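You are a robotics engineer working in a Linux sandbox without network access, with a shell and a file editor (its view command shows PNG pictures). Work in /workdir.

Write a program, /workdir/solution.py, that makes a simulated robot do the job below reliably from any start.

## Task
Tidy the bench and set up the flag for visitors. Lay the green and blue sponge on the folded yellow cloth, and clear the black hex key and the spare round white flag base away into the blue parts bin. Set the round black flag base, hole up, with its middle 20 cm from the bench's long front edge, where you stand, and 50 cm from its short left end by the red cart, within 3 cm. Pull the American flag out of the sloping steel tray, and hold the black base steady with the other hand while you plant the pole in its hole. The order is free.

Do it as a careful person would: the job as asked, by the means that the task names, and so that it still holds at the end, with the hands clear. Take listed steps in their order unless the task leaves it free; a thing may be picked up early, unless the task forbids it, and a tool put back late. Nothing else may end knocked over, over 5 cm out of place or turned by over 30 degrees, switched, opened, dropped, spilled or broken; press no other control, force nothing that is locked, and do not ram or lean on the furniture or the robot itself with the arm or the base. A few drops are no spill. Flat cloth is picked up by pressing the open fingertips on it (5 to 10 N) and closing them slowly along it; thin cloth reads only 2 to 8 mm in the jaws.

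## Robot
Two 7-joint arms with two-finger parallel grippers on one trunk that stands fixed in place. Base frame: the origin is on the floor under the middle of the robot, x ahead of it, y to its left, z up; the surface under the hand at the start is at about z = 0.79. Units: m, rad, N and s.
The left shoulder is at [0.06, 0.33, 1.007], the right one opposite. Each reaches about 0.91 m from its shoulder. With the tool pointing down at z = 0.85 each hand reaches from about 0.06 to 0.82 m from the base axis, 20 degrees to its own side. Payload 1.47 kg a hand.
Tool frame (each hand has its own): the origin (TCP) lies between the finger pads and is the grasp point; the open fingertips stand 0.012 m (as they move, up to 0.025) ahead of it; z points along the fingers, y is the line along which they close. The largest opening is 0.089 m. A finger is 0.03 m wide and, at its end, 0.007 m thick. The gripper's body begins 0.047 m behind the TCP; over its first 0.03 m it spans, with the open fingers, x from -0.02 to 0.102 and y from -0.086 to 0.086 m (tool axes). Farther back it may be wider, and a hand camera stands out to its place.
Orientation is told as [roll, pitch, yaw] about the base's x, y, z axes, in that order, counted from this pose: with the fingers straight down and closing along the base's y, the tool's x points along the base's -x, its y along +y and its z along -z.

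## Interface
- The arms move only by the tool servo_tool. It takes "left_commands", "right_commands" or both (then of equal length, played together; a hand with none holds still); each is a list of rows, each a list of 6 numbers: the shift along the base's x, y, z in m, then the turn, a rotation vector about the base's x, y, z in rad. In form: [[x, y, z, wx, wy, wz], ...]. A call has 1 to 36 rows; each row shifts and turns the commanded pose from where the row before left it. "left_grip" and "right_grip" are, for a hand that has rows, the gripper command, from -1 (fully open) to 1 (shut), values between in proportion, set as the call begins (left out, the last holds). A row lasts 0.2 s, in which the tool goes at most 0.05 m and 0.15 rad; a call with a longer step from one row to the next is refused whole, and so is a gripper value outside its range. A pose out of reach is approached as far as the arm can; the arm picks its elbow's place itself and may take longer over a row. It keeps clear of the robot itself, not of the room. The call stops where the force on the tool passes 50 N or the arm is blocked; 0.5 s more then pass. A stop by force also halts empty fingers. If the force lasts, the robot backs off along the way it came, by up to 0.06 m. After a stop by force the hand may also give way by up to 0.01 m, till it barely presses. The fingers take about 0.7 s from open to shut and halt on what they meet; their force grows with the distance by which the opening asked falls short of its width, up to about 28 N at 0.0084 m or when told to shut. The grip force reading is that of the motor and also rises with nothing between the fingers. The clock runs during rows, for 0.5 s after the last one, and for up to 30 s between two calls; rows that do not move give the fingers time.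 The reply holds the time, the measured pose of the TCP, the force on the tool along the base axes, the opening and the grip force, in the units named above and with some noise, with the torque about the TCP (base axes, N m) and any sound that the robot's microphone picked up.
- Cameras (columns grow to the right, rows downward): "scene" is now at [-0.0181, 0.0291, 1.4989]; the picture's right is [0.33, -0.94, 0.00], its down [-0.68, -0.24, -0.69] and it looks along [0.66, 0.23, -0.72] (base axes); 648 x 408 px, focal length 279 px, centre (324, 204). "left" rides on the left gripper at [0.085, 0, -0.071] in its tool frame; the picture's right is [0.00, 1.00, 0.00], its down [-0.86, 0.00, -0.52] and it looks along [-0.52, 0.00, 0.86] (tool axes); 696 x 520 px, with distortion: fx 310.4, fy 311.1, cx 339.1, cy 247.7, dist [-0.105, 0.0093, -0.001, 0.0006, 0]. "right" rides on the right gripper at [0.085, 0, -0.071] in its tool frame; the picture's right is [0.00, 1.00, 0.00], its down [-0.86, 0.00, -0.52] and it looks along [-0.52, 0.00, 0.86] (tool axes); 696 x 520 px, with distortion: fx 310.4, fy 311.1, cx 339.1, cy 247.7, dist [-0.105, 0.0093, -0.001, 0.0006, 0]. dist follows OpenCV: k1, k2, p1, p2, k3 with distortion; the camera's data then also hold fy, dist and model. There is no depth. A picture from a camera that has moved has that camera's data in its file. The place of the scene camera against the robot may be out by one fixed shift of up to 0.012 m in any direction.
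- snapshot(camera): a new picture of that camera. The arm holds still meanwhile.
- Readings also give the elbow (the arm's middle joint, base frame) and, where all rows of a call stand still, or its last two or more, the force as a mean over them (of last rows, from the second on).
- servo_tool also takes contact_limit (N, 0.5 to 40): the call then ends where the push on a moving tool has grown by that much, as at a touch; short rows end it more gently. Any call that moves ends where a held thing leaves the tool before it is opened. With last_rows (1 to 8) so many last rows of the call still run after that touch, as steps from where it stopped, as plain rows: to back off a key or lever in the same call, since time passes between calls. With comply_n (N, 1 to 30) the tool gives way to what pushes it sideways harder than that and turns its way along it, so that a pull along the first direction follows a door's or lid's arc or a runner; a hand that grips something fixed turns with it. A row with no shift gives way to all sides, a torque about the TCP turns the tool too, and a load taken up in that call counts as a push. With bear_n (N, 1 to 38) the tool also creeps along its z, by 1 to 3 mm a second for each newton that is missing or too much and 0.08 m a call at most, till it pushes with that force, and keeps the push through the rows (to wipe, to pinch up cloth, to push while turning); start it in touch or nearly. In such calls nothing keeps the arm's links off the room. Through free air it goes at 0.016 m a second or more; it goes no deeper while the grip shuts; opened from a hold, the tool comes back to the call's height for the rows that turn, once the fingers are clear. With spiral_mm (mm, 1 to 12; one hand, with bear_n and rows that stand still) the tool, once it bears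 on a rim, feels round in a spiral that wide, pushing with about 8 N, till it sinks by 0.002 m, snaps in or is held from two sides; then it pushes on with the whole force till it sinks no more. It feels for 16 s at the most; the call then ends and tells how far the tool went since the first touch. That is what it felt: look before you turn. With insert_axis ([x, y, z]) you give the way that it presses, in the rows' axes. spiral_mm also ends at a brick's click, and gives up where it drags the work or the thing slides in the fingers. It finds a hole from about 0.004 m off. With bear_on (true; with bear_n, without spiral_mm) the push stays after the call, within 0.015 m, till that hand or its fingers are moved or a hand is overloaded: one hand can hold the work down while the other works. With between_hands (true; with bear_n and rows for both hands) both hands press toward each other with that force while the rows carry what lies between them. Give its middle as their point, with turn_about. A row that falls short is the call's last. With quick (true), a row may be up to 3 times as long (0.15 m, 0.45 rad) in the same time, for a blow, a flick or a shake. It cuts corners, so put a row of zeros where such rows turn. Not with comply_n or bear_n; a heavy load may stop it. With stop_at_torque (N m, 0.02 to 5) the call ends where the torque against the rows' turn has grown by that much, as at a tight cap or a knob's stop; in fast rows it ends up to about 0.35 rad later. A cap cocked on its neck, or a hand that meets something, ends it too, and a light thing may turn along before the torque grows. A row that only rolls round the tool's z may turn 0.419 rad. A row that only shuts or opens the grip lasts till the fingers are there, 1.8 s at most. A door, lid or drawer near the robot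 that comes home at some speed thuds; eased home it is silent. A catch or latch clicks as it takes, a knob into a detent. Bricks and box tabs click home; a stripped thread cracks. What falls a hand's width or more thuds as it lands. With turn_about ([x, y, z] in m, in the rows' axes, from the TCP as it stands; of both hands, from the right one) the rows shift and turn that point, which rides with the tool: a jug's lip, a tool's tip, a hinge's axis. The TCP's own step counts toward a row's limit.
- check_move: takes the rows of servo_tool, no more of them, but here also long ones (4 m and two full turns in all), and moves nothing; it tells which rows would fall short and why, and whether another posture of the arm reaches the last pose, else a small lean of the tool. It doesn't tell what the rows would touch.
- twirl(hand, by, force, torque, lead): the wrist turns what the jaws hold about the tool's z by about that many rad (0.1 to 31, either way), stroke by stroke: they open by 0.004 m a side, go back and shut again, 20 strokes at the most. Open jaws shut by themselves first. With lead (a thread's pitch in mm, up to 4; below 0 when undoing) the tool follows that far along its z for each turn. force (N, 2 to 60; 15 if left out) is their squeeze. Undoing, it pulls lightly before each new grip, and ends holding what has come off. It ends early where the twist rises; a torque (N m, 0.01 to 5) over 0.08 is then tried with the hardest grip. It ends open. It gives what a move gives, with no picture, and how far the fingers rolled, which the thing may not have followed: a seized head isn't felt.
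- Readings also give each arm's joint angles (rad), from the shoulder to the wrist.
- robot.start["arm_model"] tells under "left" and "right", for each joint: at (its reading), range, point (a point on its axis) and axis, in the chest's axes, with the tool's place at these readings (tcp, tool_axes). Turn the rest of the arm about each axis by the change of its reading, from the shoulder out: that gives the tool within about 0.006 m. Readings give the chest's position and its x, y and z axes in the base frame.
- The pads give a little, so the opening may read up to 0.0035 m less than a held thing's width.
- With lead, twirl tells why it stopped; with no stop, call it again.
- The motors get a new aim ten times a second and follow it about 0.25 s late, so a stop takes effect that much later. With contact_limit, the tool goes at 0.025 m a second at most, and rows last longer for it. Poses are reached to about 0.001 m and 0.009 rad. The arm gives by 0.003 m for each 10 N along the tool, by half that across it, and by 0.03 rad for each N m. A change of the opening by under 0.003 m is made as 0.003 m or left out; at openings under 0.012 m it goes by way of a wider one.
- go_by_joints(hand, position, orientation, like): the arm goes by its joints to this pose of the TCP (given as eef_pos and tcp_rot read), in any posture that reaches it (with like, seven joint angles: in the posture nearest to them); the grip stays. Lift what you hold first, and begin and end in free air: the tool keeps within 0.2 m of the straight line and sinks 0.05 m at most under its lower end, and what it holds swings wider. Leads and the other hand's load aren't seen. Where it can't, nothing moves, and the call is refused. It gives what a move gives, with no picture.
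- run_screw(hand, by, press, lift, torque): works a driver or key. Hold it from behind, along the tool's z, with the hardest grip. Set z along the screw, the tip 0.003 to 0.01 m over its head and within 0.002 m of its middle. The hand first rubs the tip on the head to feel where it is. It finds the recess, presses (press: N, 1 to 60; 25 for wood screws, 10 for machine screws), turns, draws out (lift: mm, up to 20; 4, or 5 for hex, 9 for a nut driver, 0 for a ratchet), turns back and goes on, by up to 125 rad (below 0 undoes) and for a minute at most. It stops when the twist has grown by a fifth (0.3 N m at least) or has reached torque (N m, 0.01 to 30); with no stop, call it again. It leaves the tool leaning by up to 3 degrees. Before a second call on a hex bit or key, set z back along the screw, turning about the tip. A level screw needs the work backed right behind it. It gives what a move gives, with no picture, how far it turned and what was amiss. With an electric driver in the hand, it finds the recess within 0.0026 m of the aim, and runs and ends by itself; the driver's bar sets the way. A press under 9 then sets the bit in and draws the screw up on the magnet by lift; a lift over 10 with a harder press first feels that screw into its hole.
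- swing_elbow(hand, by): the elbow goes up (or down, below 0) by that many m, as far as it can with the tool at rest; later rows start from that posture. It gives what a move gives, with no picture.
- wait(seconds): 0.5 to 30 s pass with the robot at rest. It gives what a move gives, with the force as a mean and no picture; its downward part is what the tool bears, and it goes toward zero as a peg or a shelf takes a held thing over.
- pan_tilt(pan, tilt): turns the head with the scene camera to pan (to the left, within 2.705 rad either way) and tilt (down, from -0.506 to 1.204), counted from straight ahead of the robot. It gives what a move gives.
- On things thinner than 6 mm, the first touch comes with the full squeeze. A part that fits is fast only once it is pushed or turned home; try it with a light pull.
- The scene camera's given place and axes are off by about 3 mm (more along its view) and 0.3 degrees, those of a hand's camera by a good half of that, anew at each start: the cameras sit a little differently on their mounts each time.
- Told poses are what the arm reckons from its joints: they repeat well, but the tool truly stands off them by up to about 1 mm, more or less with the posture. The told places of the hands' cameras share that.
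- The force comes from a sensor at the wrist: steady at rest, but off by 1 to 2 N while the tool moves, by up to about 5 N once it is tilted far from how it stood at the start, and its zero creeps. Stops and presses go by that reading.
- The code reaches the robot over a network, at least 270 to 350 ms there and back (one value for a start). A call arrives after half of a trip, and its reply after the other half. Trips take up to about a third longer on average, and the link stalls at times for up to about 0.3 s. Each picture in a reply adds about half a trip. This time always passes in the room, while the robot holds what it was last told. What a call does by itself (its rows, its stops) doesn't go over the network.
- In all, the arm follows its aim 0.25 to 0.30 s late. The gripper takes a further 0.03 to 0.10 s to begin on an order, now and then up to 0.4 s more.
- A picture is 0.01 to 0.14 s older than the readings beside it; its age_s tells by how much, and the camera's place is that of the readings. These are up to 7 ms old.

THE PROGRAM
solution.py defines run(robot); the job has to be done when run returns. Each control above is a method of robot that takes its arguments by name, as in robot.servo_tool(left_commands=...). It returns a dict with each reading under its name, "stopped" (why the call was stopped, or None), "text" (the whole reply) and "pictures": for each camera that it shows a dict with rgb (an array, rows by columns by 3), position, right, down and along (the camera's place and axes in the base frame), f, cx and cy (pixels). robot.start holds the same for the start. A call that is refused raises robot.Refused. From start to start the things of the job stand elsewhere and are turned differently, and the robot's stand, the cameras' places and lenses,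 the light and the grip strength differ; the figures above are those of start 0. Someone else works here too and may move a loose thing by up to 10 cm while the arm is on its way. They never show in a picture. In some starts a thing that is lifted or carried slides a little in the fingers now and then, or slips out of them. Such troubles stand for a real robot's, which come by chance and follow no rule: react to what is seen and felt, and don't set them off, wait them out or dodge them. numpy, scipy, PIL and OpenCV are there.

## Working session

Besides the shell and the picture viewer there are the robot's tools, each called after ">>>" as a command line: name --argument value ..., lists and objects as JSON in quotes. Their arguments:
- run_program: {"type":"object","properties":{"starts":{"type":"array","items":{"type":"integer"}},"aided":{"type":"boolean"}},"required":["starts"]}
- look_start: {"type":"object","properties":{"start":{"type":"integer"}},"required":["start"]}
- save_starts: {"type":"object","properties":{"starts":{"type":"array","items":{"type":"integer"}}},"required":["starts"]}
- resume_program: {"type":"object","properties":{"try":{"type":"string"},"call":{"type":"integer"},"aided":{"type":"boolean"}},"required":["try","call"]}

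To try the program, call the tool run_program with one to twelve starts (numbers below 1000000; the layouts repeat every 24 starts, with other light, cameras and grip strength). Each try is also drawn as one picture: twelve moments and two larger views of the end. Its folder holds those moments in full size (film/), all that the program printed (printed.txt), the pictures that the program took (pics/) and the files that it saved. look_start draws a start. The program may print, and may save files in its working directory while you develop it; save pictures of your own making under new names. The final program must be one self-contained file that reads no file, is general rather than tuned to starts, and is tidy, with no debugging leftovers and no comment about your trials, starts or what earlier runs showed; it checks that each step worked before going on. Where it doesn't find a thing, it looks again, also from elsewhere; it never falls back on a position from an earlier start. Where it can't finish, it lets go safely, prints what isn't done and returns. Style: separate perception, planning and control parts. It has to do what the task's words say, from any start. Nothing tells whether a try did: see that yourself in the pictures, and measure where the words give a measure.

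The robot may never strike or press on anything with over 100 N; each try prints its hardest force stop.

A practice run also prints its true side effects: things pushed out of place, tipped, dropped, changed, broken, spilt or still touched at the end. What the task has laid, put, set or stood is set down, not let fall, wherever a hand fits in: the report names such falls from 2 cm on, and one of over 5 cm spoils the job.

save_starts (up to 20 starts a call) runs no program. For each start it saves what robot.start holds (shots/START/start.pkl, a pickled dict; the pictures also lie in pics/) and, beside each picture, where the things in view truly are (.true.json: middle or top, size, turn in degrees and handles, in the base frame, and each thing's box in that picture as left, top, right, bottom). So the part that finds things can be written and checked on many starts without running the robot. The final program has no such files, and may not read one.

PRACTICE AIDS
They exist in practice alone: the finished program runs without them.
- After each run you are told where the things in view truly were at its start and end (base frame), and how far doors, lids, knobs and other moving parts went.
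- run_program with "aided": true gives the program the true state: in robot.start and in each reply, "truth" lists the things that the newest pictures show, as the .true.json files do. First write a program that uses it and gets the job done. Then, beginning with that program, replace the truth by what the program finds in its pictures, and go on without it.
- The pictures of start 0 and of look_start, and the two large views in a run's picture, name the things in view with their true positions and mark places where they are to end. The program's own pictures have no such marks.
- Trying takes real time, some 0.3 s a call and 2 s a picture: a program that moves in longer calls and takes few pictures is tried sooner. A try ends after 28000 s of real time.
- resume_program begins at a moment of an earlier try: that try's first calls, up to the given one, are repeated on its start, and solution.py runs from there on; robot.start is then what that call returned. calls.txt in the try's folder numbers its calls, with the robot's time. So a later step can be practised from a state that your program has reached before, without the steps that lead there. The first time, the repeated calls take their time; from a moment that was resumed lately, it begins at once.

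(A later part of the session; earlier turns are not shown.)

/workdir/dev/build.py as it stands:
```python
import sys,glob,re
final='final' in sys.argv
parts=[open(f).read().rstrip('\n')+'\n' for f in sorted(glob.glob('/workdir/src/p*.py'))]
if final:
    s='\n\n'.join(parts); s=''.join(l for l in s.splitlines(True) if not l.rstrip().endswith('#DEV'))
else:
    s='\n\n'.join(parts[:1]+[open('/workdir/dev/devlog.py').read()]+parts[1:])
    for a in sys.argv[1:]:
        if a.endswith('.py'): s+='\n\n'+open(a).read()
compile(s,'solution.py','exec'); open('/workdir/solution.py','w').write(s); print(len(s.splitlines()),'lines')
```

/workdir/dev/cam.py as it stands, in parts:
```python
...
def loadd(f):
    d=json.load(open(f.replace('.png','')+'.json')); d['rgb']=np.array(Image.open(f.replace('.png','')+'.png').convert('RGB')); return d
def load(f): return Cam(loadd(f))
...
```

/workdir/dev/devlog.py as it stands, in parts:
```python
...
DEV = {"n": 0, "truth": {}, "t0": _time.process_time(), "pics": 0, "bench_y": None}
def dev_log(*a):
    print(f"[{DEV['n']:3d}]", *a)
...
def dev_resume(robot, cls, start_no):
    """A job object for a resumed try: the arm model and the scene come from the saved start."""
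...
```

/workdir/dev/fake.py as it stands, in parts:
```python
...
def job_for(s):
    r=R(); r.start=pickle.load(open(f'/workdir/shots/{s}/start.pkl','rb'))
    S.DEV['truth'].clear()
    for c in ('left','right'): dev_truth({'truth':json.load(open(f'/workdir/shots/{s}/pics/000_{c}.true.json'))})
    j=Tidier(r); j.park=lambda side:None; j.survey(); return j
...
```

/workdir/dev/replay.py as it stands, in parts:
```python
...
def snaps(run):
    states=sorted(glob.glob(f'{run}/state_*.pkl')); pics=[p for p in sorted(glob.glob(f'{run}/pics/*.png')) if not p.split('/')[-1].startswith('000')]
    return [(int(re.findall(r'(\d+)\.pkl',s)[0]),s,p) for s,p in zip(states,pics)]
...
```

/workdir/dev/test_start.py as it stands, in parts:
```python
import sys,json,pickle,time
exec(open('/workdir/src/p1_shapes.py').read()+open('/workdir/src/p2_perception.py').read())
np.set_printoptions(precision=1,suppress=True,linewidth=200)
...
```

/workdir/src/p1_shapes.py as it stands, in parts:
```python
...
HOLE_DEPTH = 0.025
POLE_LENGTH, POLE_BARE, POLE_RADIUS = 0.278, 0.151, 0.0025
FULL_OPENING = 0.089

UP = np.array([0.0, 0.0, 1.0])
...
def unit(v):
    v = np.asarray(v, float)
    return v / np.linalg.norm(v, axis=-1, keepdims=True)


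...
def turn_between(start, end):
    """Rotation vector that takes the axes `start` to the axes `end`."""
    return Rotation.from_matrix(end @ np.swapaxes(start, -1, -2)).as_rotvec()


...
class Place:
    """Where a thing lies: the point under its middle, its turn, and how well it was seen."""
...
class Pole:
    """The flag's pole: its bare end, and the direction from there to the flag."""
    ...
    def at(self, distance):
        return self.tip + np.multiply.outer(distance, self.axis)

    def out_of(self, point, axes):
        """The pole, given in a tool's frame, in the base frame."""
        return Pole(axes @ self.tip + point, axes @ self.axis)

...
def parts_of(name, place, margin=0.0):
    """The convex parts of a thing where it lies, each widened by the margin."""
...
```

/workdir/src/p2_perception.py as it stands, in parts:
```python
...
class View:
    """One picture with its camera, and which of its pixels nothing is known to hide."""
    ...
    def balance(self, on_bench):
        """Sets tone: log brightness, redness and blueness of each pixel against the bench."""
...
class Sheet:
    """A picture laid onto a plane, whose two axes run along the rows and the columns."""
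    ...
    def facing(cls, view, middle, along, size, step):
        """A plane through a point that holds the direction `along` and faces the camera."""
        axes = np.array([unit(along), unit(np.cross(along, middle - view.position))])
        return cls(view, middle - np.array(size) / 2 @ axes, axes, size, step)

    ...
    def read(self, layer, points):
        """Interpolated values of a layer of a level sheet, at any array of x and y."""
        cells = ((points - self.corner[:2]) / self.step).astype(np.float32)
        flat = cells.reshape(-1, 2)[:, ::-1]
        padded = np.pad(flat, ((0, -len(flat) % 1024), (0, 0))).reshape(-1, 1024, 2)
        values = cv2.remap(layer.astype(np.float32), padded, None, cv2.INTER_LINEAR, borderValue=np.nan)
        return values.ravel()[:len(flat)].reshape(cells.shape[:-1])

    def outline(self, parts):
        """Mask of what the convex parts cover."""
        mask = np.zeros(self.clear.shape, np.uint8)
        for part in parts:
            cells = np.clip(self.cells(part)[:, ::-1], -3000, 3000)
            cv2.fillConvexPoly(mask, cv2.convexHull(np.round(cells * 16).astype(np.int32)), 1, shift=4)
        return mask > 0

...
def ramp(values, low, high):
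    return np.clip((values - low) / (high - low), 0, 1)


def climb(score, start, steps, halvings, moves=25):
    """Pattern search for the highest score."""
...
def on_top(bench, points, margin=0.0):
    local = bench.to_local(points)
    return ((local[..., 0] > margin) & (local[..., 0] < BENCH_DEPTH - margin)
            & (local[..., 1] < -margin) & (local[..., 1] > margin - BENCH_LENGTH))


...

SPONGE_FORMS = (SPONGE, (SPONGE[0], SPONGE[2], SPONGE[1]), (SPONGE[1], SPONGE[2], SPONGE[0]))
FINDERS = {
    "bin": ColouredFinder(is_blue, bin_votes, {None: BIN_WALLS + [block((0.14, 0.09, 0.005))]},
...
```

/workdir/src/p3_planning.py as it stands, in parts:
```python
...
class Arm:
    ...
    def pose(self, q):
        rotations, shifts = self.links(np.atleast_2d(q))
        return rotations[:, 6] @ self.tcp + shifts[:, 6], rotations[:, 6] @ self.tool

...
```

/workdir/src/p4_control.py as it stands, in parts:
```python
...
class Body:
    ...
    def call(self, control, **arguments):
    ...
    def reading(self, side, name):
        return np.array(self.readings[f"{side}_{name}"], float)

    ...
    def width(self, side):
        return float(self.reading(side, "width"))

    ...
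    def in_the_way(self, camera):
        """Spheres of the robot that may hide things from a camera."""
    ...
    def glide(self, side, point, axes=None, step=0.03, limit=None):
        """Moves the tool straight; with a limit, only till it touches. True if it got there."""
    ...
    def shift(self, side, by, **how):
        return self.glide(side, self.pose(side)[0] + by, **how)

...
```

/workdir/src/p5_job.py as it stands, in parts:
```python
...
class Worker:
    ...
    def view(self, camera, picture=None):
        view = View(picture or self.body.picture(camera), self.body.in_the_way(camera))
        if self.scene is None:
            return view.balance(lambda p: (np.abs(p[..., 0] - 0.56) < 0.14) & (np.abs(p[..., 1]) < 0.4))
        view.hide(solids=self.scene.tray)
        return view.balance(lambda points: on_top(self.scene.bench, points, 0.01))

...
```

>>> resume_program --try "009_start0" --call 60 --aided true

```text
start 0: the program ran to its end; ended at 231 s after 67 calls; force stops 0; side effects: stand black is still touched; flag is still touched; picture: runs/011_start0/film.png
truly, at the start (base frame, m): sponge middle [0.713, 0.174, 0.806]; folded cleaning cloth middle [0.478, 0.298, 0.8], turned -106.0 degrees; flag desk stand middle [0.668, 0.011, 0.806], turned 26.0 degrees; demo bench top [0.69, -0.16, 0.79], turned -90.0 degrees; small american flag middle [0.778, 0.282, 1.081], turned 124.0 degrees; black stand's hole top [0.668, 0.011, 0.797], turned 26.0 degrees; flag desk stand middle [0.651, 0.325, 0.806], turned -115.0 degrees; parts bin middle [0.361, 0.103, 0.822], turned -3.0 degrees; hex key middle [0.622, 0.125, 0.792], turned 82.0 degrees
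truly, at the end (base frame, m): sponge middle [0.713, 0.174, 0.806]; folded cleaning cloth middle [0.478, 0.298, 0.8], turned -106.0 degrees; flag desk stand middle [0.509, 0.031, 0.806], turned -15.0 degrees; demo bench top [0.69, -0.16, 0.79], turned -90.0 degrees; small american flag middle [0.508, 0.028, 0.966], turned 128.0 degrees; black stand's hole top [0.509, 0.031, 0.797], turned -15.0 degrees; flag desk stand middle [0.651, 0.325, 0.806], turned -115.0 degrees; parts bin middle [0.361, 0.103, 0.822], turned -3.0 degrees; hex key middle [0.622, 0.125, 0.792], turned 82.0 degrees; flag cloth middle [0.533, 0.062, 0.999], its own corners [[0.506, 0.032, 0.978], [0.552, 0.099, 0.921], [0.606, 0.032, 0.976], [0.507, 0.031, 1.078]], 37% lying open; nut middle [0.382, 0.082, 0.798], turned 87.0 degrees; washer middle [0.384, 0.127, 0.795], turned 87.0 degrees; bolt middle [0.346, 0.104, 0.803], turned 87.0 degrees; pin block middle [0.63, -0.224, 0.803], turned -90.0 degrees; locating pin middle [0.648, -0.233, 0.845], turned -90.0 degrees; locating pin middle [0.648, -0.251, 0.845], turned -90.0 degrees
truly, parts that move: kitchen scale tare button slides from 0 (shut) to 2 (open) mm: -0 at the start, -0 to -0 on the way, -0 at the end
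7]    servo l  p [0.4991 0.0323 0.933 ] w 0.0047 gf 26.3 F [-0.1  0.   0.6] t 219.3 cpu 5  
[ 58]    servo l  p [0.5009 0.0342 0.9351] w 0.0047 gf 25.8 F [0.  0.1 0.5] t 220.3 cpu 5  
[ 59]    servo l  p [0.5006 0.0342 0.9325] w 0.0047 gf 25.8 F [0.  0.1 0.4] t 221.4 cpu 5  
[ 60]    servo l {'contact_limit': 2} p [0.5005 0.0341 0.9293] w 0.0047 gf 26.3 F [0.  0.1 0.6] t 223.4 cpu 5 STOP stopped in row 6 (left hand): the force on the tool changed by as much as was asked; the commanded pose now lies on the row's line, as far along as the tool got 
[ 61]    servo l  p [0.5005 0.034  0.933 ] w 0.0047 gf 25.7 F [0.  0.2 0.4] t 224.6 cpu 5  
[ 62]    servo l  p [0.5006 0.0304 0.9347] w 0.0047 gf 26.0 F [0.1 0.3 1.1] t 225.6 cpu 5  
[ 63]    servo l  p [0.5005 0.03   0.9326] w 0.0047 gf 25.9 F [0.2 0.  0.7] t 226.7 cpu 5  
[ 64]    servo l {'contact_limit': 2} p [0.5002 0.0298 0.9291] w 0.0047 gf 26.1 F [-0.3  0.   0.8] t 228.8 cpu 5 STOP stopped in row 7 (left hand): the force on the tool changed by as much as was asked; the commanded pose now lies on the row's line, as far along as the tool got 
[ 65]    servo l  p [0.5    0.0299 0.9339] w 0.0047 gf 26.2 F [0.  0.  0.3] t 230.1 cpu 5  
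0 0 [-0.3  0.3 -5.2] [ -0.1  -0.4 -13.2] True [ 0.1 -0.2  0.5]
-1 0 [-0.9  0.2 -6.2] [-0.8  0.2 -9.6] False [ 0.4 -0.3  1.2]
-1 -1 [-1.5 -1.3 -6.3] [-1.7 -1.1 -9.5] False [ 0.4 -0.4  0.9]
0 -1 [-0.2 -2.2 -6.3] [-0.4 -1.8 -9.6] False [ 0.3 -0.3  0.6]
1 -1 [ 1.  -1.7 -6.4] [  0.5  -1.  -13.6] True [-0.1 -0.1  0.6]
-2 -1 [-1.7 -1.4 -6.4] [-1.8 -1.2 -9.5] False [ 0.5 -0.1  0.6]
-1 -2 [-1.2 -2.8 -5.9] [-1.  -2.5 -9.7] False [ 0.4 -0.4  0.9]
0 -2 [-0.3 -2.4 -4.9] [-0.3 -2.  -9.6] False [ 0.1 -0.3  0.7]
-2 -2 [-1.8 -1.2 -6.5] [-2.2 -1.4 -9.4] False [ 0.1 -0.1  1. ]
-0.5 -0.5 [-1.4 -0.2 -5.9] [-0.9 -0.4 -9.8] False [0.  0.1 1.2]
-1.5 -0.5 [-1.3 -0.7 -6.2] [-1.3 -0.4 -9.7] False [ 0.3 -0.2  0.7]
-0.5 -1.5 [-0.2 -1.  -6.3] [ -0.1  -0.9 -14.2] True [-0.1  0.3  0.5]
-1.5 -1.5 [-2.2 -1.5 -5.6] [-2.1 -1.5 -9.8] False [0.1 0.2 0.8]
-2 0 [-2.4 -0.7 -6.3] [-2.4 -0.6 -9.5] False [ 0.1 -0.2  0.7]
-1 1 [-0.9  1.2 -6.1] [-1.   1.1 -9.3] False [0.  0.1 0.6]
-1 -3 [-1. -3. -6.] [-1.3 -3.2 -9.5] False [-0.3  0.   0.8]
[ 66]    snap left
[ 67]    snap right
{'name': 'small american flag', 'centre': [0.508, 0.028, 0.966], 'size': [0.008, 0.008, 0.278], 'yaw': 128.0, 'tilt': 1, 'foot_top_z': [0.826, 1.105]} {'name': "black stand's hole", 'top': [0.509, 0.031, 0.797], 'size': [0.006, 0.006], 'yaw': -15.0}
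```

```bash
cd /workdir; cat > dev/exp4.py <<'EOF'
def run(robot):
    job = dev_resume(robot, Tidier, 0); b = job.body
    top, axes = b.pose("left"); print("top", top)
    hole = top + (0.0002, -0.0008, 0)
    res = []
    for dx, dy, mm in [(-1.5, 0, 3), (0, 2, 3), (1.5, -1.5, 3), (-2, -2, 4)]:
        aim = np.r_[hole[:2] + np.array([dx, dy]) * 1e-3, 0.9325]
        b.glide("left", aim + UP * 0.002, axes); b.glide("left", aim); p0 = b.pose("left")[0]
        ok = b.shift("left", -UP * 0.008, step=0.0008, limit=2); p1 = b.pose("left")[0]; F = b.reading("left", "ft_force")
        if not ok:
            r = b.call("servo_tool", left_commands=[[0.0] * 6] * 2, bear_n=5, spiral_mm=mm, insert_axis=[0, 0, -1])
            print([l for l in r["text"].split("\n") if "went since" in l or "stop" in l])
        job.view("right"); print("RES", dx, dy, ok, (p1 - hole) * 1e3, (b.pose("left")[0] - hole) * 1e3, turn_between(axes, b.pose("left")[1]), b.width("right"), b.pose("right")[0], DEV["truth"]["flag"], DEV["truth"]["hole"])
        b.shift("left", UP * (0.9345 - b.pose("left")[0][2]), step=0.003)
EOF
python3 dev/build.py dev/exp4.py
```

```text
1581 lines
```

>>> resume_program --try "009_start0" --call 60 --aided true

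```text
start 0: the program ran to its end; ended at 198 s after 23 calls; force stops 0; side effects: stand black is still touched; flag is still touched; picture: runs/012_start0/film.png
truly, at the start (base frame, m): sponge middle [0.713, 0.174, 0.806]; folded cleaning cloth middle [0.478, 0.298, 0.8], turned -106.0 degrees; flag desk stand middle [0.668, 0.011, 0.806], turned 26.0 degrees; demo bench top [0.69, -0.16, 0.79], turned -90.0 degrees; small american flag middle [0.778, 0.282, 1.081], turned 124.0 degrees; black stand's hole top [0.668, 0.011, 0.797], turned 26.0 degrees; flag desk stand middle [0.651, 0.325, 0.806], turned -115.0 degrees; parts bin middle [0.361, 0.103, 0.822], turned -3.0 degrees; hex key middle [0.622, 0.125, 0.792], turned 82.0 degrees
truly, at the end (base frame, m): sponge middle [0.713, 0.174, 0.806]; folded cleaning cloth middle [0.478, 0.298, 0.8], turned -106.0 degrees; flag desk stand middle [0.505, 0.037, 0.806], turned -52.0 degrees; demo bench top [0.69, -0.16, 0.79], turned -90.0 degrees; small american flag middle [0.527, 0.026, 0.963], turned 123.0 degrees; black stand's hole top [0.505, 0.037, 0.797], turned -52.0 degrees; flag desk stand middle [0.651, 0.325, 0.806], turned -115.0 degrees; parts bin middle [0.361, 0.103, 0.822], turned -3.0 degrees; hex key middle [0.622, 0.125, 0.792], turned 82.0 degrees; flag cloth middle [0.568, 0.058, 0.988], its own corners [[0.529, 0.029, 0.976], [0.568, 0.099, 0.909], [0.636, 0.033, 0.946], [0.564, 0.023, 1.07]], 40% lying open; nut middle [0.382, 0.082, 0.798], turned 87.0 degrees; washer middle [0.384, 0.127, 0.795], turned 87.0 degrees; bolt middle [0.346, 0.104, 0.803], turned 87.0 degrees; pin block middle [0.63, -0.224, 0.803], turned -90.0 degrees; locating pin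 middle [0.648, -0.233, 0.845], turned -90.0 degrees; locating pin middle [0.648, -0.251, 0.845], turned -90.0 degrees
3, 0.029, 0.955], 'size': [0.008, 0.008, 0.278], 'yaw': 123.0, 'tilt': 15, 'foot_top_z': [0.819, 1.09]} {'name': "black stand's hole", 'top': [0.507, 0.035, 0.797], 'size': [0.006, 0.006], 'yaw': -52.0}
[ 12]    servo l  p [0.502  0.0331 0.9351] w 0.0047 gf 26.2 F [-0.3 -0.2  0.5] t 172.9 cpu 5  
[ 13]    servo l  p [0.5035 0.031  0.9344] w 0.0047 gf 26.0 F [-0.1  0.8  1.9] t 173.9 cpu 5  
[ 14]    servo l  p [0.503  0.0309 0.9322] w 0.0047 gf 25.9 F [-1.4 -0.8  0.4] t 175.7 cpu 5  
[ 15]    servo l {'contact_limit': 2} p [0.5034 0.031  0.9317] w 0.0047 gf 26.0 F [-0.7 -0.7  0.1] t 177.4 cpu 5 STOP stopped in row 4 (left hand): the force on the tool changed by as much as was asked; the commanded pose now lies on the row's line, as far along as the tool got 
[ 16]    servo l {'bear_n': 5, 'spiral_mm': 3, 'insert_axis': [0, 0, -1]} p [0.5003 0.0299 0.8997] w 0.0047 gf 25.6 F [-0.6 -0.6  1.7] t 185.7 cpu 5 STOP stopped in row 2 (left hand): it sank and bears again, or is held from two sides; the commanded pose is now the measured one 
['the left tool went since the first touch: [-0.0031, -0.0009, -0.0137]', 'stopped in row 2 (left hand): it sank and bears again, or is held from two sides; the commanded pose is now the measured one']
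[ 17]    snap right
RES 1.5 -1.5 False [ 1.7 -1.2 -6.9] [ -1.4  -2.3 -38.9] [0.0018 0.018  0.0005] 0.0148 [0.517  0.0185 0.8333] {'name': 'small american flag', 'centre': [0.528, 0.025, 0.928], 'size': [0.008, 0.008, 0.278], 'yaw': 123.0, 'tilt': 21, 'foot_top_z': [0.797, 1.06]} {'name': "black stand's hole", 'top': [0.505, 0.037, 0.797], 'size': [0.006, 0.006], 'yaw': -52.0}
[ 18]    servo l  p [0.4998 0.0296 0.9336] w 0.0047 gf 26.1 F [-0.1 -0.6  0.3] t 190.2 cpu 5  
[ 19]    servo l  p [0.4998 0.0295 0.9343] w 0.0047 gf 25.6 F [ 0.  -0.1  0.5] t 191.3 cpu 5  
[ 20]    servo l  p [0.5004 0.0311 0.933 ] w 0.0047 gf 26.3 F [0.1 0.1 0.6] t 192.3 cpu 5  
[ 21]    servo l {'contact_limit': 2} p [0.5    0.0308 0.9253] w 0.0047 gf 26.1 F [ 0.2 -0.2  0.4] t 195.3 cpu 5  
[ 22]    snap right
RES -2 -2 True [ -1.7  -1.4 -13.3] [ -1.7  -1.4 -13.3] [-0.0026  0.0045  0.0003] 0.0148 [0.517  0.0185 0.8333] {'name': 'small american flag', 'centre': [0.527, 0.026, 0.954], 'size': [0.008, 0.008, 0.278], 'yaw': 123.0, 'tilt': 21, 'foot_top_z': [0.822, 1.086]} {'name': "black stand's hole", 'top': [0.505, 0.037, 0.797], 'size': [0.006, 0.006], 'yaw': -52.0}
[ 23]    servo l  p [0.5    0.0307 0.9342] w 0.0047 gf 26.3 F [0.1 0.2 0.7] t 197.5 cpu 5
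```

```bash
cd /workdir; cut -c1-420 runs/012_start0/printed.txt | sed -n 9,120p
```

```text
[  1]    wait r {'seconds': 0.5} p [0.5165 0.0181 0.8317] w 0.0216 gf 27.8 F [ 0.5 -0.1  0.1] t 138.5 cpu 5  
top [0.5015 0.033  0.9386]
[  2]    servo l  p [0.5006 0.0316 0.9348] w 0.0047 gf 26.7 F [ 0.5 -0.3  0.8] t 139.5 cpu 5  
[  3]    servo l  p [0.4997 0.0327 0.9319] w 0.0047 gf 25.9 F [ 0.3 -0.6  0.4] t 140.5 cpu 5  
[  4]    servo l {'contact_limit': 2} p [0.4998 0.0328 0.929 ] w 0.0047 gf 25.7 F [ 0.3 -0.2  0.7] t 142.6 cpu 5 STOP stopped in row 6 (left hand): the force on the tool changed by as much as was asked; the commanded pose now lies on the row's line, as far along as the tool got 
[  5]    servo l {'bear_n': 5, 'spiral_mm': 3, 'insert_axis': [0, 0, -1]} p [0.4988 0.0317 0.9043] w 0.0047 gf 26.0 F [0.1 0.  1.4] t 162.0 cpu 5 STOP stopped in row 2 (left hand): it sank and bears again, or is held from two sides; the commanded pose is now the measured one 
['the left tool went since the first touch: [-0.001, -0.0009, -0.0248]', 'stopped in row 2 (left hand): it sank and bears again, or is held from two sides; the commanded pose is now the measured one']
[  6]    snap right
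RES -1.5 0 False [-1.9  0.6 -9.6] [ -2.9  -0.5 -34.3] [ 0.0219  0.0068 -0.0168] 0.0208 [0.5165 0.018  0.8322] {'name': 'small american flag', 'centre': [0.513, 0.028, 0.936], 'size': [0.008, 0.008, 0.278], 'yaw': 132.0, 'tilt': 7, 'foot_top_z': [0.798, 1.075]} {'name': "black stand's hole", 'top': [0.509, 0.031, 0.797], 'size': [0.006, 0.006], 'yaw': -16.0}
[  7]    servo l  p [0.4985 0.0326 0.9345] w 0.0047 gf 26.2 F [-0.6  1.2  1.7] t 165.5 cpu 5  
[  8]    servo l  p [0.5014 0.0345 0.9341] w 0.0047 gf 26.1 F [-0.9  1.7  2.8] t 166.6 cpu 5  
[  9]    servo l  p [0.5019 0.0341 0.9332] w 0.0047 gf 26.0 F [-1.   2.5  4.3] t 167.6 cpu 5  
[ 10]    servo l {'contact_limit': 2} p [0.5018 0.0333 0.9242] w 0.0047 gf 25.8 F [-0.9  1.6  1.7] t 170.7 cpu 5  
[ 11]    snap right
RES 0 2 True [  0.1   1.1 -14.4] [  0.1   1.1 -14.4] [-0.     0.    -0.004] 0.0148 [0.5182 0.0165 0.8332] {'name': 'small american flag', 'centre': [0.523, 0.029, 0.955], 'size': [0.008, 0.008, 0.278], 'yaw': 123.0, 'tilt': 15, 'foot_top_z': [0.819, 1.09]} {'name': "black stand's hole", 'top': [0.507, 0.035, 0.797], 'size': [0.006, 0.006], 'yaw': -52.0}
[ 12]    servo l  p [0.502  0.0331 0.9351] w 0.0047 gf 26.2 F [-0.3 -0.2  0.5] t 172.9 cpu 5  
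[ 13]    servo l  p [0.5035 0.031  0.9344] w 0.0047 gf 26.0 F [-0.1  0.8  1.9] t 173.9 cpu 5  
[ 14]    servo l  p [0.503  0.0309 0.9322] w 0.0047 gf 25.9 F [-1.4 -0.8  0.4] t 175.7 cpu 5  
[ 15]    servo l {'contact_limit': 2} p [0.5034 0.031  0.9317] w 0.0047 gf 26.0 F [-0.7 -0.7  0.1] t 177.4 cpu 5 STOP stopped in row 4 (left hand): the force on the tool changed by as much as was asked; the commanded pose now lies on the row's line, as far along as the tool got 
[ 16]    servo l {'bear_n': 5, 'spiral_mm': 3, 'insert_axis': [0, 0, -1]} p [0.5003 0.0299 0.8997] w 0.0047 gf 25.6 F [-0.6 -0.6  1.7] t 185.7 cpu 5 STOP stopped in row 2 (left hand): it sank and bears again, or is held from two sides; the commanded pose is now the measured one 
['the left tool went since the first touch: [-0.0031, -0.0009, -0.0137]', 'stopped in row 2 (left hand): it sank and bears again, or is held from two sides; the commanded pose is now the measured one']
[ 17]    snap right
RES 1.5 -1.5 False [ 1.7 -1.2 -6.9] [ -1.4  -2.3 -38.9] [0.0018 0.018  0.0005] 0.0148 [0.517  0.0185 0.8333] {'name': 'small american flag', 'centre': [0.528, 0.025, 0.928], 'size': [0.008, 0.008, 0.278], 'yaw': 123.0, 'tilt': 21, 'foot_top_z': [0.797, 1.06]} {'name': "black stand's hole", 'top': [0.505, 0.037, 0.797], 'size': [0.006, 0.006], 'yaw': -52.0}
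[ 18]    servo l  p [0.4998 0.0296 0.9336] w 0.0047 gf 26.1 F [-0.1 -0.6  0.3] t 190.2 cpu 5  
[ 19]    servo l  p [0.4998 0.0295 0.9343] w 0.0047 gf 25.6 F [ 0.  -0.1  0.5] t 191.3 cpu 5  
[ 20]    servo l  p [0.5004 0.0311 0.933 ] w 0.0047 gf 26.3 F [0.1 0.1 0.6] t 192.3 cpu 5  
[ 21]    servo l {'contact_limit': 2} p [0.5    0.0308 0.9253] w 0.0047 gf 26.1 F [ 0.2 -0.2  0.4] t 195.3 cpu 5  
[ 22]    snap right
RES -2 -2 True [ -1.7  -1.4 -13.3] [ -1.7  -1.4 -13.3] [-0.0026  0.0045  0.0003] 0.0148 [0.517  0.0185 0.8333] {'name': 'small american flag', 'centre': [0.527, 0.026, 0.954], 'size': [0.008, 0.008, 0.278], 'yaw': 123.0, 'tilt': 21, 'foot_top_z': [0.822, 1.086]} {'name': "black stand's hole", 'top': [0.505, 0.037, 0.797], 'size': [0.006, 0.006], 'yaw': -52.0}
[ 23]    servo l  p [0.5    0.0307 0.9342] w 0.0047 gf 26.3 F [0.1 0.2 0.7] t 197.5 cpu 5  
```

```bash
cd /workdir; ls runs/007_start0/pics/*.png runs/006_start0/pics/*.png | tr '\n' ' '; grep -n snap runs/007_start0/printed.txt | tr '\n' ' '; cat dev/mont.py; python3 - <<'EOF'
import glob,subprocess
p=sorted(glob.glob('/workdir/runs/007_start0/pics/*_left.png'))
print(p)
EOF
```

```text
runs/006_start0/pics/000_left.png runs/006_start0/pics/000_right.png runs/006_start0/pics/000_scene.png runs/006_start0/pics/009_left.png runs/006_start0/pics/013_left.png runs/006_start0/pics/015_left.png runs/006_start0/pics/020_left.png runs/006_start0/pics/024_left.png runs/006_start0/pics/037_left.png runs/006_start0/pics/038_left.png runs/006_start0/pics/042_left.png runs/006_start0/pics/046_left.png runs/006_start0/pics/049_left.png runs/006_start0/pics/051_left.png runs/006_start0/pics/054_left.png runs/006_start0/pics/060_left.png runs/007_start0/pics/000_left.png runs/007_start0/pics/000_right.png runs/007_start0/pics/000_scene.png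 runs/007_start0/pics/009_left.png runs/007_start0/pics/013_left.png runs/007_start0/pics/026_left.png runs/007_start0/pics/027_left.png runs/007_start0/pics/031_left.png runs/007_start0/pics/035_left.png runs/007_start0/pics/038_left.png runs/007_start0/pics/040_left.png runs/007_start0/pics/043_left.png runs/007_start0/pics/050_left.png runs/007_start0/pics/052_left.png runs/007_start0/pics/057_right.png runs/007_start0/pics/060_right.png runs/007_start0/pics/062_right.png 16:[  6]    snap left 21:[  9]    snap left 34:[ 19]    snap left 35:[ 20]    snap left 39:[ 23]    snap left 42:[ 26]    snap left 45:[ 28]    snap left 47:[ 30]    snap left 49:[ 32]    snap left 54:[ 37]    snap left 57:[ 39]    snap left 75:[ 43]    snap right 78:[ 45]    snap right 80:[ 47]    snap right import sys
from PIL import Image, ImageDraw
out=sys.argv[1]; cols=int(sys.argv[2]); sc=float(sys.argv[3]); fs=sys.argv[4:]
ims=[Image.open(f).convert('RGB') for f in fs]
ims=[im.resize((int(im.size[0]*sc),int(im.size[1]*sc)),Image.LANCZOS) if sc!=1 else im for im in ims]
w=max(i.size[0] for i in ims);h=max(i.size[1] for i in ims)
M=Image.new('RGB',(w*cols,h*((len(ims)+cols-1)//cols)))
for i,im in enumerate(ims):
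    ImageDraw.Draw(im).text((3,3),'/'.join(fs[i].split('/')[-3::2]),fill=(255,255,0))
    M.paste(im,((i%cols)*w,(i//cols)*h))
M.save(out)
['/workdir/runs/007_start0/pics/000_left.png', '/workdir/runs/007_start0/pics/009_left.png', '/workdir/runs/007_start0/pics/013_left.png', '/workdir/runs/007_start0/pics/026_left.png', '/workdir/runs/007_start0/pics/027_left.png', '/workdir/runs/007_start0/pics/031_left.png', '/workdir/runs/007_start0/pics/035_left.png', '/workdir/runs/007_start0/pics/038_left.png', '/workdir/runs/007_start0/pics/040_left.png', '/workdir/runs/007_start0/pics/043_left.png', '/workdir/runs/007_start0/pics/050_left.png', '/workdir/runs/007_start0/pics/052_left.png']
```

```bash
cd /workdir; P=runs/007_start0/pics; Q=runs/009_start0/pics; python3 dev/mont.py /tmp/m.png 3 0.95 $P/026_left.png $P/027_left.png $P/031_left.png $P/038_left.png $Q/076_left.png $Q/077_right.png
```

```text
(no output)
```

View /tmp/m.png

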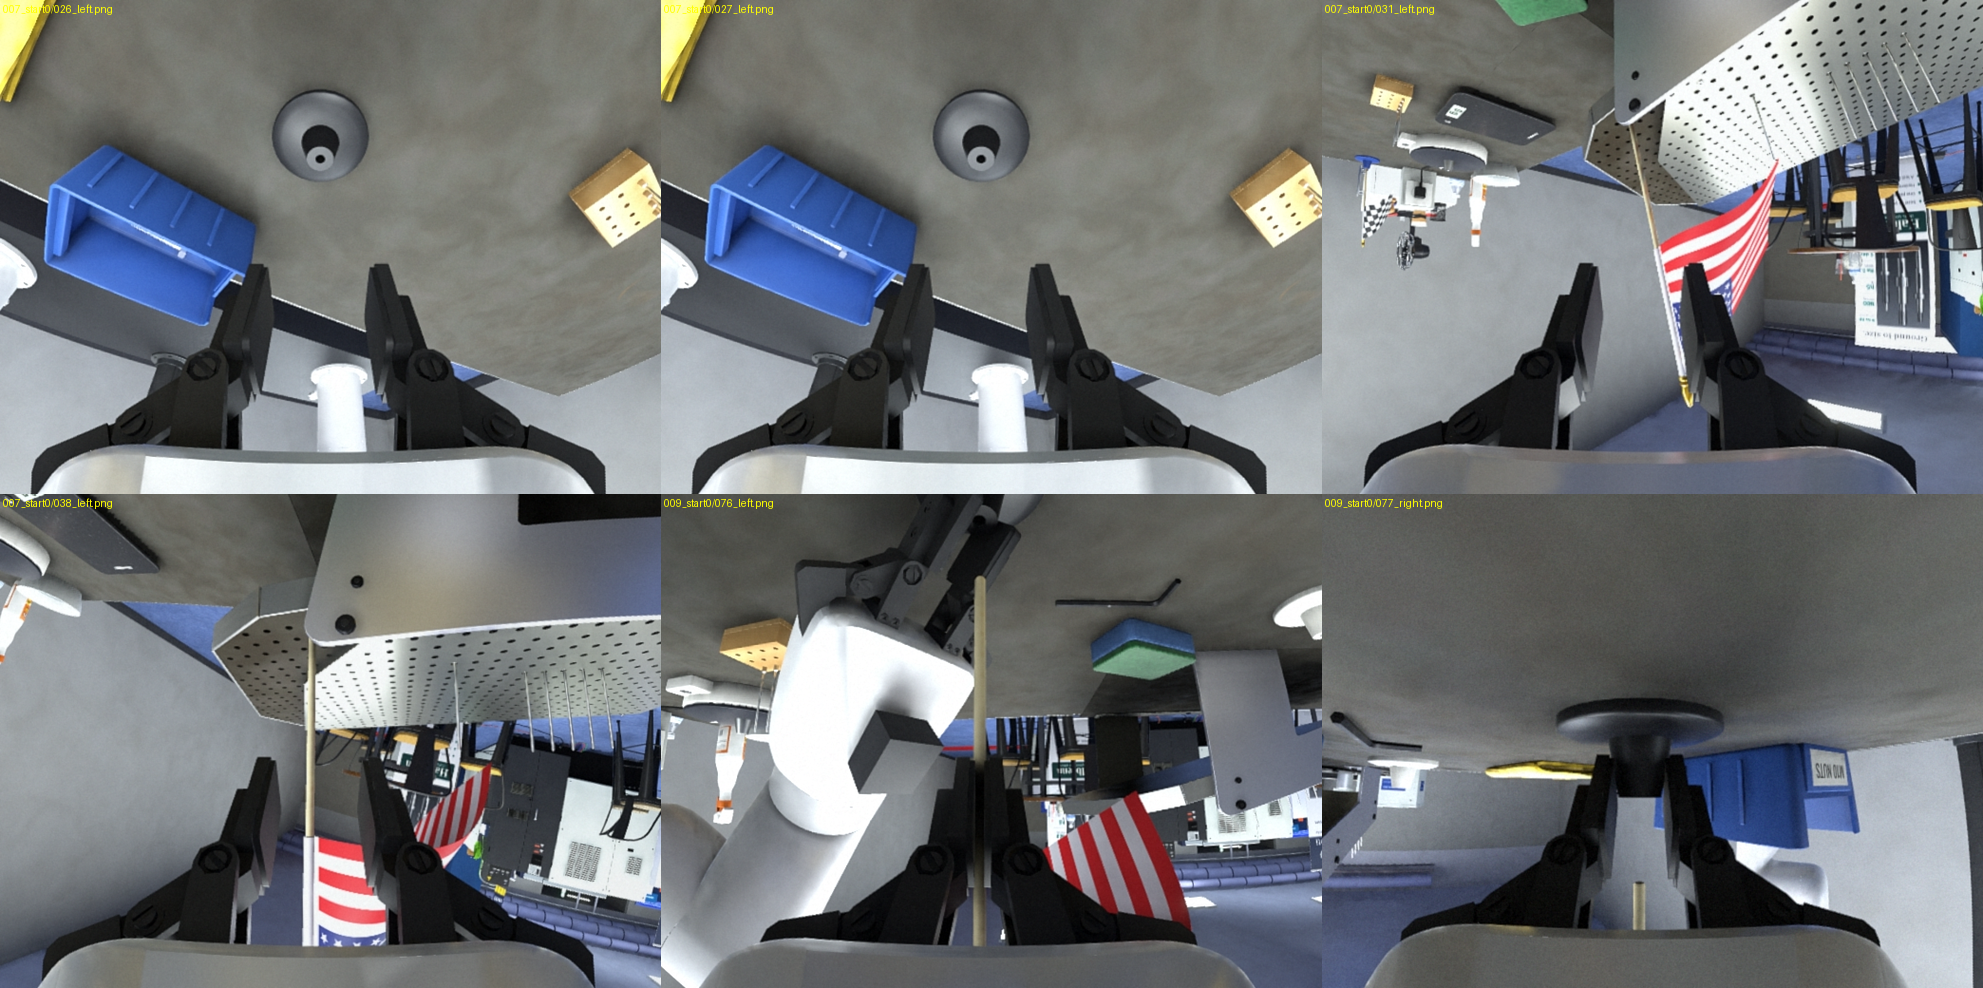

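```bash
cd /workdir; python3 - <<'EOF'
p='src/p2_perception.py'; s=open(p).read()
new='''
def plane_through(a, b, c):
    normal = unit(np.cross(b - a, c - a))
    return np.r_[normal, -normal @ a]


def nearest_in(planes, point):
    """The point nearest to the given one that lies in all these planes."""
    planes = np.array(planes)
    return point - np.linalg.pinv(planes[:, :3], 0.05) @ (planes[:, :3] @ point + planes[:, 3])


def pole_in(planes, guess):
    """The pole nearest to the guess that lies in all these planes."""
    tip, upper = (nearest_in(planes, guess.at(distance)) for distance in (0.0, POLE_GRIP))
    return Pole(tip, unit(upper - tip))


def sideways_slope(layer):
    return cv2.Sobel(cv2.GaussianBlur(layer, (0, 0), 0.8, sigmaY=1.5), cv2.CV_32F, 1, 0) / 8


def rod_strength(sheet):
    """How much each cell looks like the middle of a beige rod that runs down the sheet."""
    edges = np.hypot(sideways_slope(sheet.light), 2 * sideways_slope(sheet.blue))
    half = int(round(POLE_RADIUS / sheet.step))
    red, blue = (cv2.blur(layer, (half + 2, 7)) for layer in (sheet.red, sheet.blue))
    beige = ramp(-blue, 0.04, 0.16) * ramp(0.25 - np.abs(red - 0.06), 0, 0.1)
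    both = np.sqrt(np.roll(edges, half, 1) * np.roll(edges, -half, 1))
    return (beige * both / (both + 0.04)).astype(np.float32)


def sight_pole(view, guess, span, reach, lean):
    """The plane in which a camera sees the bare pole, or None. It is sought over a span of its
    length, within a reach to each side of the guess and within a lean against it."""
    sheet = Sheet.facing(view, guess.at(np.mean(span)), guess.axis, (span[1] - span[0], 2 * reach), 0.0005)
    strength = np.where(sheet.clear, rod_strength(sheet) - 0.15, 0).astype(np.float32)
    rows = np.arange(len(strength), dtype=np.float32)[:, None]
    from_middle = rows - rows.mean()

    def along(layer, columns, slope):
        cells = np.broadcast_arrays(np.float32(columns + slope * from_middle), rows)
        return cv2.remap(layer, np.dstack(cells), None, cv2.INTER_LINEAR)

    slopes = np.arange(-lean, lean, 2 / len(rows))
    sums = np.array([along(strength, np.arange(strength.shape[1]), slope).sum(0) for slope in slopes])
    best, column = np.unravel_index(np.argmax(sums), sums.shape)
    (column, slope), total = climb(lambda line: along(strength, *line).sum(), (column, slopes[best]),
                                   (0.5, 1 / len(rows)), 3)
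    seen = along(sheet.clear.astype(np.float32), column, slope).sum()
    dev_log("pole line", round(total * sheet.step, 4), round(total / max(seen, 1), 2), "seen", round(seen * sheet.step, 3), "off", round(column * sheet.step - reach, 4), "slope", round(slope, 3))  #DEV
    if total * sheet.step < 0.005 or total < 0.12 * seen:
        return None
    ends = [sheet.corner + np.array([rows.mean() + s, column + slope * s]) * sheet.step @ sheet.axes for s in (-50, 50)]
    return plane_through(view.position, *ends)


def with_tip(view, pole):
    """The pole with its end where the camera, from the side of the flag, sees it end."""
    sheet = Sheet.facing(view, pole.tip, pole.axis, (0.11, 0.02), 0.0005)
    strength = rod_strength(sheet)[:, 18:23].max(1)
    row = np.argmin(np.cumsum(strength - 0.2))
    sight = unit(view.position - pole.tip) @ pole.axis
    near_rim = POLE_RADIUS * sight / np.sqrt(1 - sight ** 2)
    return Pole(pole.at((row + 1) * sheet.step - 0.055 + near_rim), pole.axis)


def sight_base(view, place):
    """The upright plane through the camera about which a flag base looks the same on both sides."""
    sheet = Sheet.facing(view, place.point + UP * 0.015, UP, (0.17, 0.11), 0.0004)
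    near = cv2.dilate(sheet.outline(parts_of("black", place)).astype(np.uint8), np.ones((27, 27), np.uint8))
    slopes = sideways_slope(sheet.light) * near
    shifts = np.arange(-30, 31)
    likeness = np.array([np.sqrt(np.maximum(-slopes * np.roll(slopes[:, ::-1], s, 1), 0)).sum() for s in shifts])
    best = 1 + np.argmax(likeness[1:-1])
    before, peak, after = likeness[best - 1:best + 2]
    shift = shifts[best] + np.clip(0.5 * (after - before) / (2 * peak - before - after + 1e-9), -1, 1)
    middle = sheet.corner + (slopes.shape[1] - 1 + shift) / 2 * sheet.step * sheet.axes[1]
    dev_log("base line", round((slopes.shape[1] - 1 + shift) / 2 * sheet.step - 0.055, 4), "peak", round(peak / np.median(likeness), 2))  #DEV
    return plane_through(view.position, middle, middle + UP)


SPONGE_FORMS ='''
s=s.replace("\nSPONGE_FORMS =",new,1); open(p,'w').write(s)
p='src/p1_shapes.py'; s=open(p).read()
s=s.replace("POLE_LENGTH, POLE_BARE, POLE_RADIUS = 0.278, 0.151, 0.0025","POLE_LENGTH, POLE_BARE, POLE_RADIUS = 0.278, 0.151, 0.0025\nPOLE_GRIP = 0.10")
open(p,'w').write(s)
EOF
python3 dev/build.py; cat > dev/t_pole.py <<'EOF'
from replay import *
j=job_for(0); b=j.scene.bench
axis=np.array([0.006,np.sin(np.radians(15)),np.cos(np.radians(15))]); true=Pole(np.array([0.778,0.282,1.081])-axis*0.139,axis)
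for run in ('006','007'):
  planes=[]
  for n,s,p in snaps(f'runs/{run}_start0'):
    if run=='007' and n in (19,20,23,26) or run=='006' and n in (19,20,23,26):
        st=pickle.load(open(s,'rb')); j.body.readings=st['readings']; v=View(loadd(p),j.body.in_the_way('left')).balance(lambda q:on_top(b,q,0.01))
        g=Pole(true.tip+(0.02,-0.03,0),unit(axis+(0.05,0.05,0))) if n<23 else true
        t=time.time(); pl=sight_pole(v,g,(0.03,0.15),0.1 if n<23 else 0.015,0.25); print(run,n,p,pl,round(time.time()-t,2))
        if pl is not None: planes.append(pl); print('  off',[round(pl[:3]@true.at(d)+pl[3],4) for d in (0,0.1)])
  print(pole_in(planes[:2],g),true)
pl=Place(np.array([0.5088,0.0314,0.79]))
held=Pole(np.array([0.0747,-0.0005,0.0772]),np.array([-0.7439,0.0006,-0.6683]))
for run in ('007','009'):
  for n,s,p in snaps(f'runs/{run}_start0'):
    if run=='007' and n<30 and n!=9: continue
    st=pickle.load(open(s,'rb')); j.body.readings=st['readings']; cam=p.split('_')[-1][:-4]
    if cam=='scene': continue
    v=View(loadd(p),j.body.in_the_way(cam)).balance(lambda q:on_top(b,q,0.01)); print(run,n,cam)
    if cam=='right' or n==9 and run=='007':
        f=sight_base(v,pl)
    if n==9 and run=='007' or run=='007' and cam=='right': continue
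    pole=held.out_of(*j.body.pose('left')); f=sight_pole(v,pole,(0.003,0.07),0.02,0.3)
    if cam=='left' and f is not None: q=with_tip(v,pole_in([f],pole)); print('  tip',(q.tip-pole.tip)@pole.axis)
EOF
cd /workdir; PYTHONPATH=dev python3 dev/t_pole.py 2>&1 | grep -v "seen [a-z]"
```

```text
1647 lines
Traceback (most recent call last):
  File "/workdir/dev/t_pole.py", line 1, in <module>
    from replay import *
  File "/workdir/dev/replay.py", line 3, in <module>
    sys.path.insert(0,'/workdir'); sys.path.insert(0,'/workdir/dev'); import solution as S; from solution import *
                                                                      ^^^^^^^^^^^^^^^^^^^^
  File "/workdir/solution.py", line 12, in <module>
    import cv2
ModuleNotFoundError: No module named 'cv2'
```

```bash
cd /workdir; echo $PYTHONPATH; python3 dev/t_pole.py 2>&1 | grep -v "\] seen [a-z]"
```

```text
[  0] bench [0.3108 0.5322 0.79  ] -0.25 goal [0.5086 0.0314 0.79  ]
Traceback (most recent call last):
  File "/workdir/dev/t_pole.py", line 12, in <module>
    print(pole_in(planes[:2],g),true)
                             ^
NameError: name 'g' is not defined
```

```bash
cd /workdir; grep -n -E "snap|PLAN" runs/007_start0/printed.txt | cut -c1-100; ls runs/007_start0 runs/006_start0 | tr '\n' ' '; ls runs/007_start0/pics | tr '\n' ' '
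```

```text
12:[  2] PLAN black left  cost 0.3 [0.6658 0.0099 0.8296] z [-0.05 -0.2  -0.98] x [ 0.25  0.94 -0.21
16:[  6]    snap left
21:[  9]    snap left
26:[ 12] PLAN black set left  cost 0.03 [0.5078 0.0305 0.83  ] z [-0.17 -0.12 -0.98] x [ 0.8   0.56 
34:[ 19]    snap left
35:[ 20]    snap left
39:[ 23]    snap left
42:[ 26]    snap left
43:[ 26] PLAN pole left  cost 0.19 [0.7699 0.2759 1.0499] z [ 0.71 -0.36 -0.6 ] x [-0.65 -0.02 -0.76
45:[ 28]    snap left
47:[ 30]    snap left
49:[ 32]    snap left
54:[ 37]    snap left
57:[ 39]    snap left
70:[ 39] PLAN steady right  cost 0.81 [0.5158 0.0183 0.831 ] z [-0.37  0.63 -0.68] x [ 0.34 -0.59 -0
71:[ 39] PLAN plant left  cost 2.13 [0.501  0.0332 0.9044] z [ 0.73 -0.13 -0.67] x [-0.66  0.12 -0.7
75:[ 43]    snap right
78:[ 45]    snap right
80:[ 47]    snap right
runs/006_start0: calls.txt film film.png pics printed.txt solution.py state_006.pkl state_009.pkl state_011.pkl state_014.pkl state_017.pkl state_027.pkl state_028.pkl state_031.pkl state_034.pkl state_036.pkl state_038.pkl state_040.pkl state_045.pkl  runs/007_start0: calls.txt film film.png pics printed.txt solution.py state_006.pkl state_009.pkl state_019.pkl state_020.pkl state_023.pkl state_026.pkl state_028.pkl state_030.pkl state_032.pkl state_037.pkl state_039.pkl state_043.pkl state_045.pkl state_047.pkl 000_left.json 000_left.png 000_right.json 000_right.png 000_scene.json 000_scene.png 009_left.json 009_left.png 013_left.json 013_left.png 026_left.json 026_left.png 027_left.json 027_left.png 031_left.json 031_left.png 035_left.json 035_left.png 038_left.json 038_left.png 040_left.json 040_left.png 043_left.json 043_left.png 050_left.json 050_left.png 052_left.json 052_left.png 057_right.json 057_right.png 060_right.json 060_right.png 062_right.json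 062_right.png 
```

```bash
cd /workdir; sed -i "s/if run=='007' and n in (19,20,23,26) or run=='006' and n in (19,20,23,26):/if run=='007' and n in (23,26,28) or run=='006' and n in (31,34,36):/; s/if n<23 else true/if n not in (28,36) else true/; s/0.1 if n<23 else 0.015/0.1 if n not in (28,36) else 0.015/; s/n<30 and n!=9/n<30 and n!=19/; s/n==9 and run/n==19 and run/g" dev/t_pole.py; python3 dev/t_pole.py 2>&1 | grep -v "\] seen [a-z]"
```

```text
[  0] bench [0.3108 0.5322 0.79  ] -0.25 goal [0.5086 0.0314 0.79  ]
[  0] pole line 0.031 0.26 seen 0.12 off 0.0042 slope -0.071
006 31 runs/006_start0/pics/042_left.png [-0.5927 -0.778   0.2083  0.4539] 0.06
  off [np.float64(-0.001), np.float64(-0.0013)]
[  0] pole line 0.0074 0.06 seen 0.12 off 0.0328 slope -0.015
006 34 runs/006_start0/pics/046_left.png None 0.06
[  0] pole line 0.0549 0.46 seen 0.12 off -0.001 slope -0.0
006 36 runs/006_start0/pics/049_left.png [-0.2918 -0.9234  0.2492  0.217 ] 0.01
  off [np.float64(-0.001), np.float64(-0.001)]
Pole(tip=array([0.7768, 0.2451, 0.947 ]), axis=array([-0.0048,  0.262 ,  0.9651])) Pole(tip=array([0.7772, 0.246 , 0.9467]), axis=array([0.006 , 0.2588, 0.9659]))
[  0] pole line 0.0328 0.27 seen 0.12 off 0.004 slope -0.073
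007 23 runs/007_start0/pics/031_left.png [-0.5925 -0.7786  0.2068  0.4552] 0.06
  off [np.float64(-0.001), np.float64(-0.0016)]
[  0] pole line 0.0097 0.08 seen 0.12 off 0.0324 slope -0.016
007 26 runs/007_start0/pics/035_left.png None 0.06
[  0] pole line 0.0564 0.47 seen 0.12 off -0.001 slope -0.0
007 28 runs/007_start0/pics/038_left.png [-0.2913 -0.9236  0.2493  0.2166] 0.01
  off [np.float64(-0.001), np.float64(-0.001)]
Pole(tip=array([0.7766, 0.2452, 0.947 ]), axis=array([-0.0093,  0.2633,  0.9647])) Pole(tip=array([0.7772, 0.246 , 0.9467]), axis=array([0.006 , 0.2588, 0.9659]))
007 19 left
[  0] base line -0.0003 peak 3.8
007 30 left
[  0] pole line 0.0182 0.27 seen 0.067 off -0.0015 slope 0.0
  tip 0.029430652013947785
007 32 left
[  0] pole line 0.0197 0.29 seen 0.067 off -0.0015 slope 0.0
  tip 0.02993779658856129
007 37 left
[  0] pole line 0.0248 0.37 seen 0.067 off -0.001 slope 0.0
  tip -0.0015672265471280567
007 39 left
[  0] pole line 0.0386 0.58 seen 0.067 off -0.0015 slope 0.0
  tip -0.0015585380572089489
007 43 right
[  0] base line -0.0003 peak 2.19
007 45 right
[  0] base line 0.0001 peak 2.17
007 47 right
[  0] base line -0.002 peak 2.21
009 4 right
[  0] base line -0.0018 peak 2.14
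[  0] pole line 0.0 0.0 seen 0.0 off 0.009 slope -0.3
009 5 left
[  0] pole line 0.0095 0.5 seen 0.019 off -0.0005 slope -0.031
  tip -0.0015241750643752944
009 7 right
[  0] base line -0.0017 peak 2.09
[  0] pole line 0.0072 0.48 seen 0.015 off 0.012 slope 0.025
009 8 left
[  0] pole line 0.0089 0.51 seen 0.017 off -0.001 slope -0.001
  tip -0.0015580016779554167
009 9 right
[  0] base line -0.0017 peak 2.14
[  0] pole line 0.0075 0.63 seen 0.012 off -0.0025 slope 0.0
009 12 left
[  0] pole line 0.002 0.66 seen 0.003 off 0.0 slope -0.045
009 14 right
[  0] base line -0.0017 peak 2.05
[  0] pole line 0.0228 0.48 seen 0.048 off -0.002 slope 0.0
009 15 left
[  0] pole line 0.0004 0.1 seen 0.004 off 0.001 slope -0.016
```

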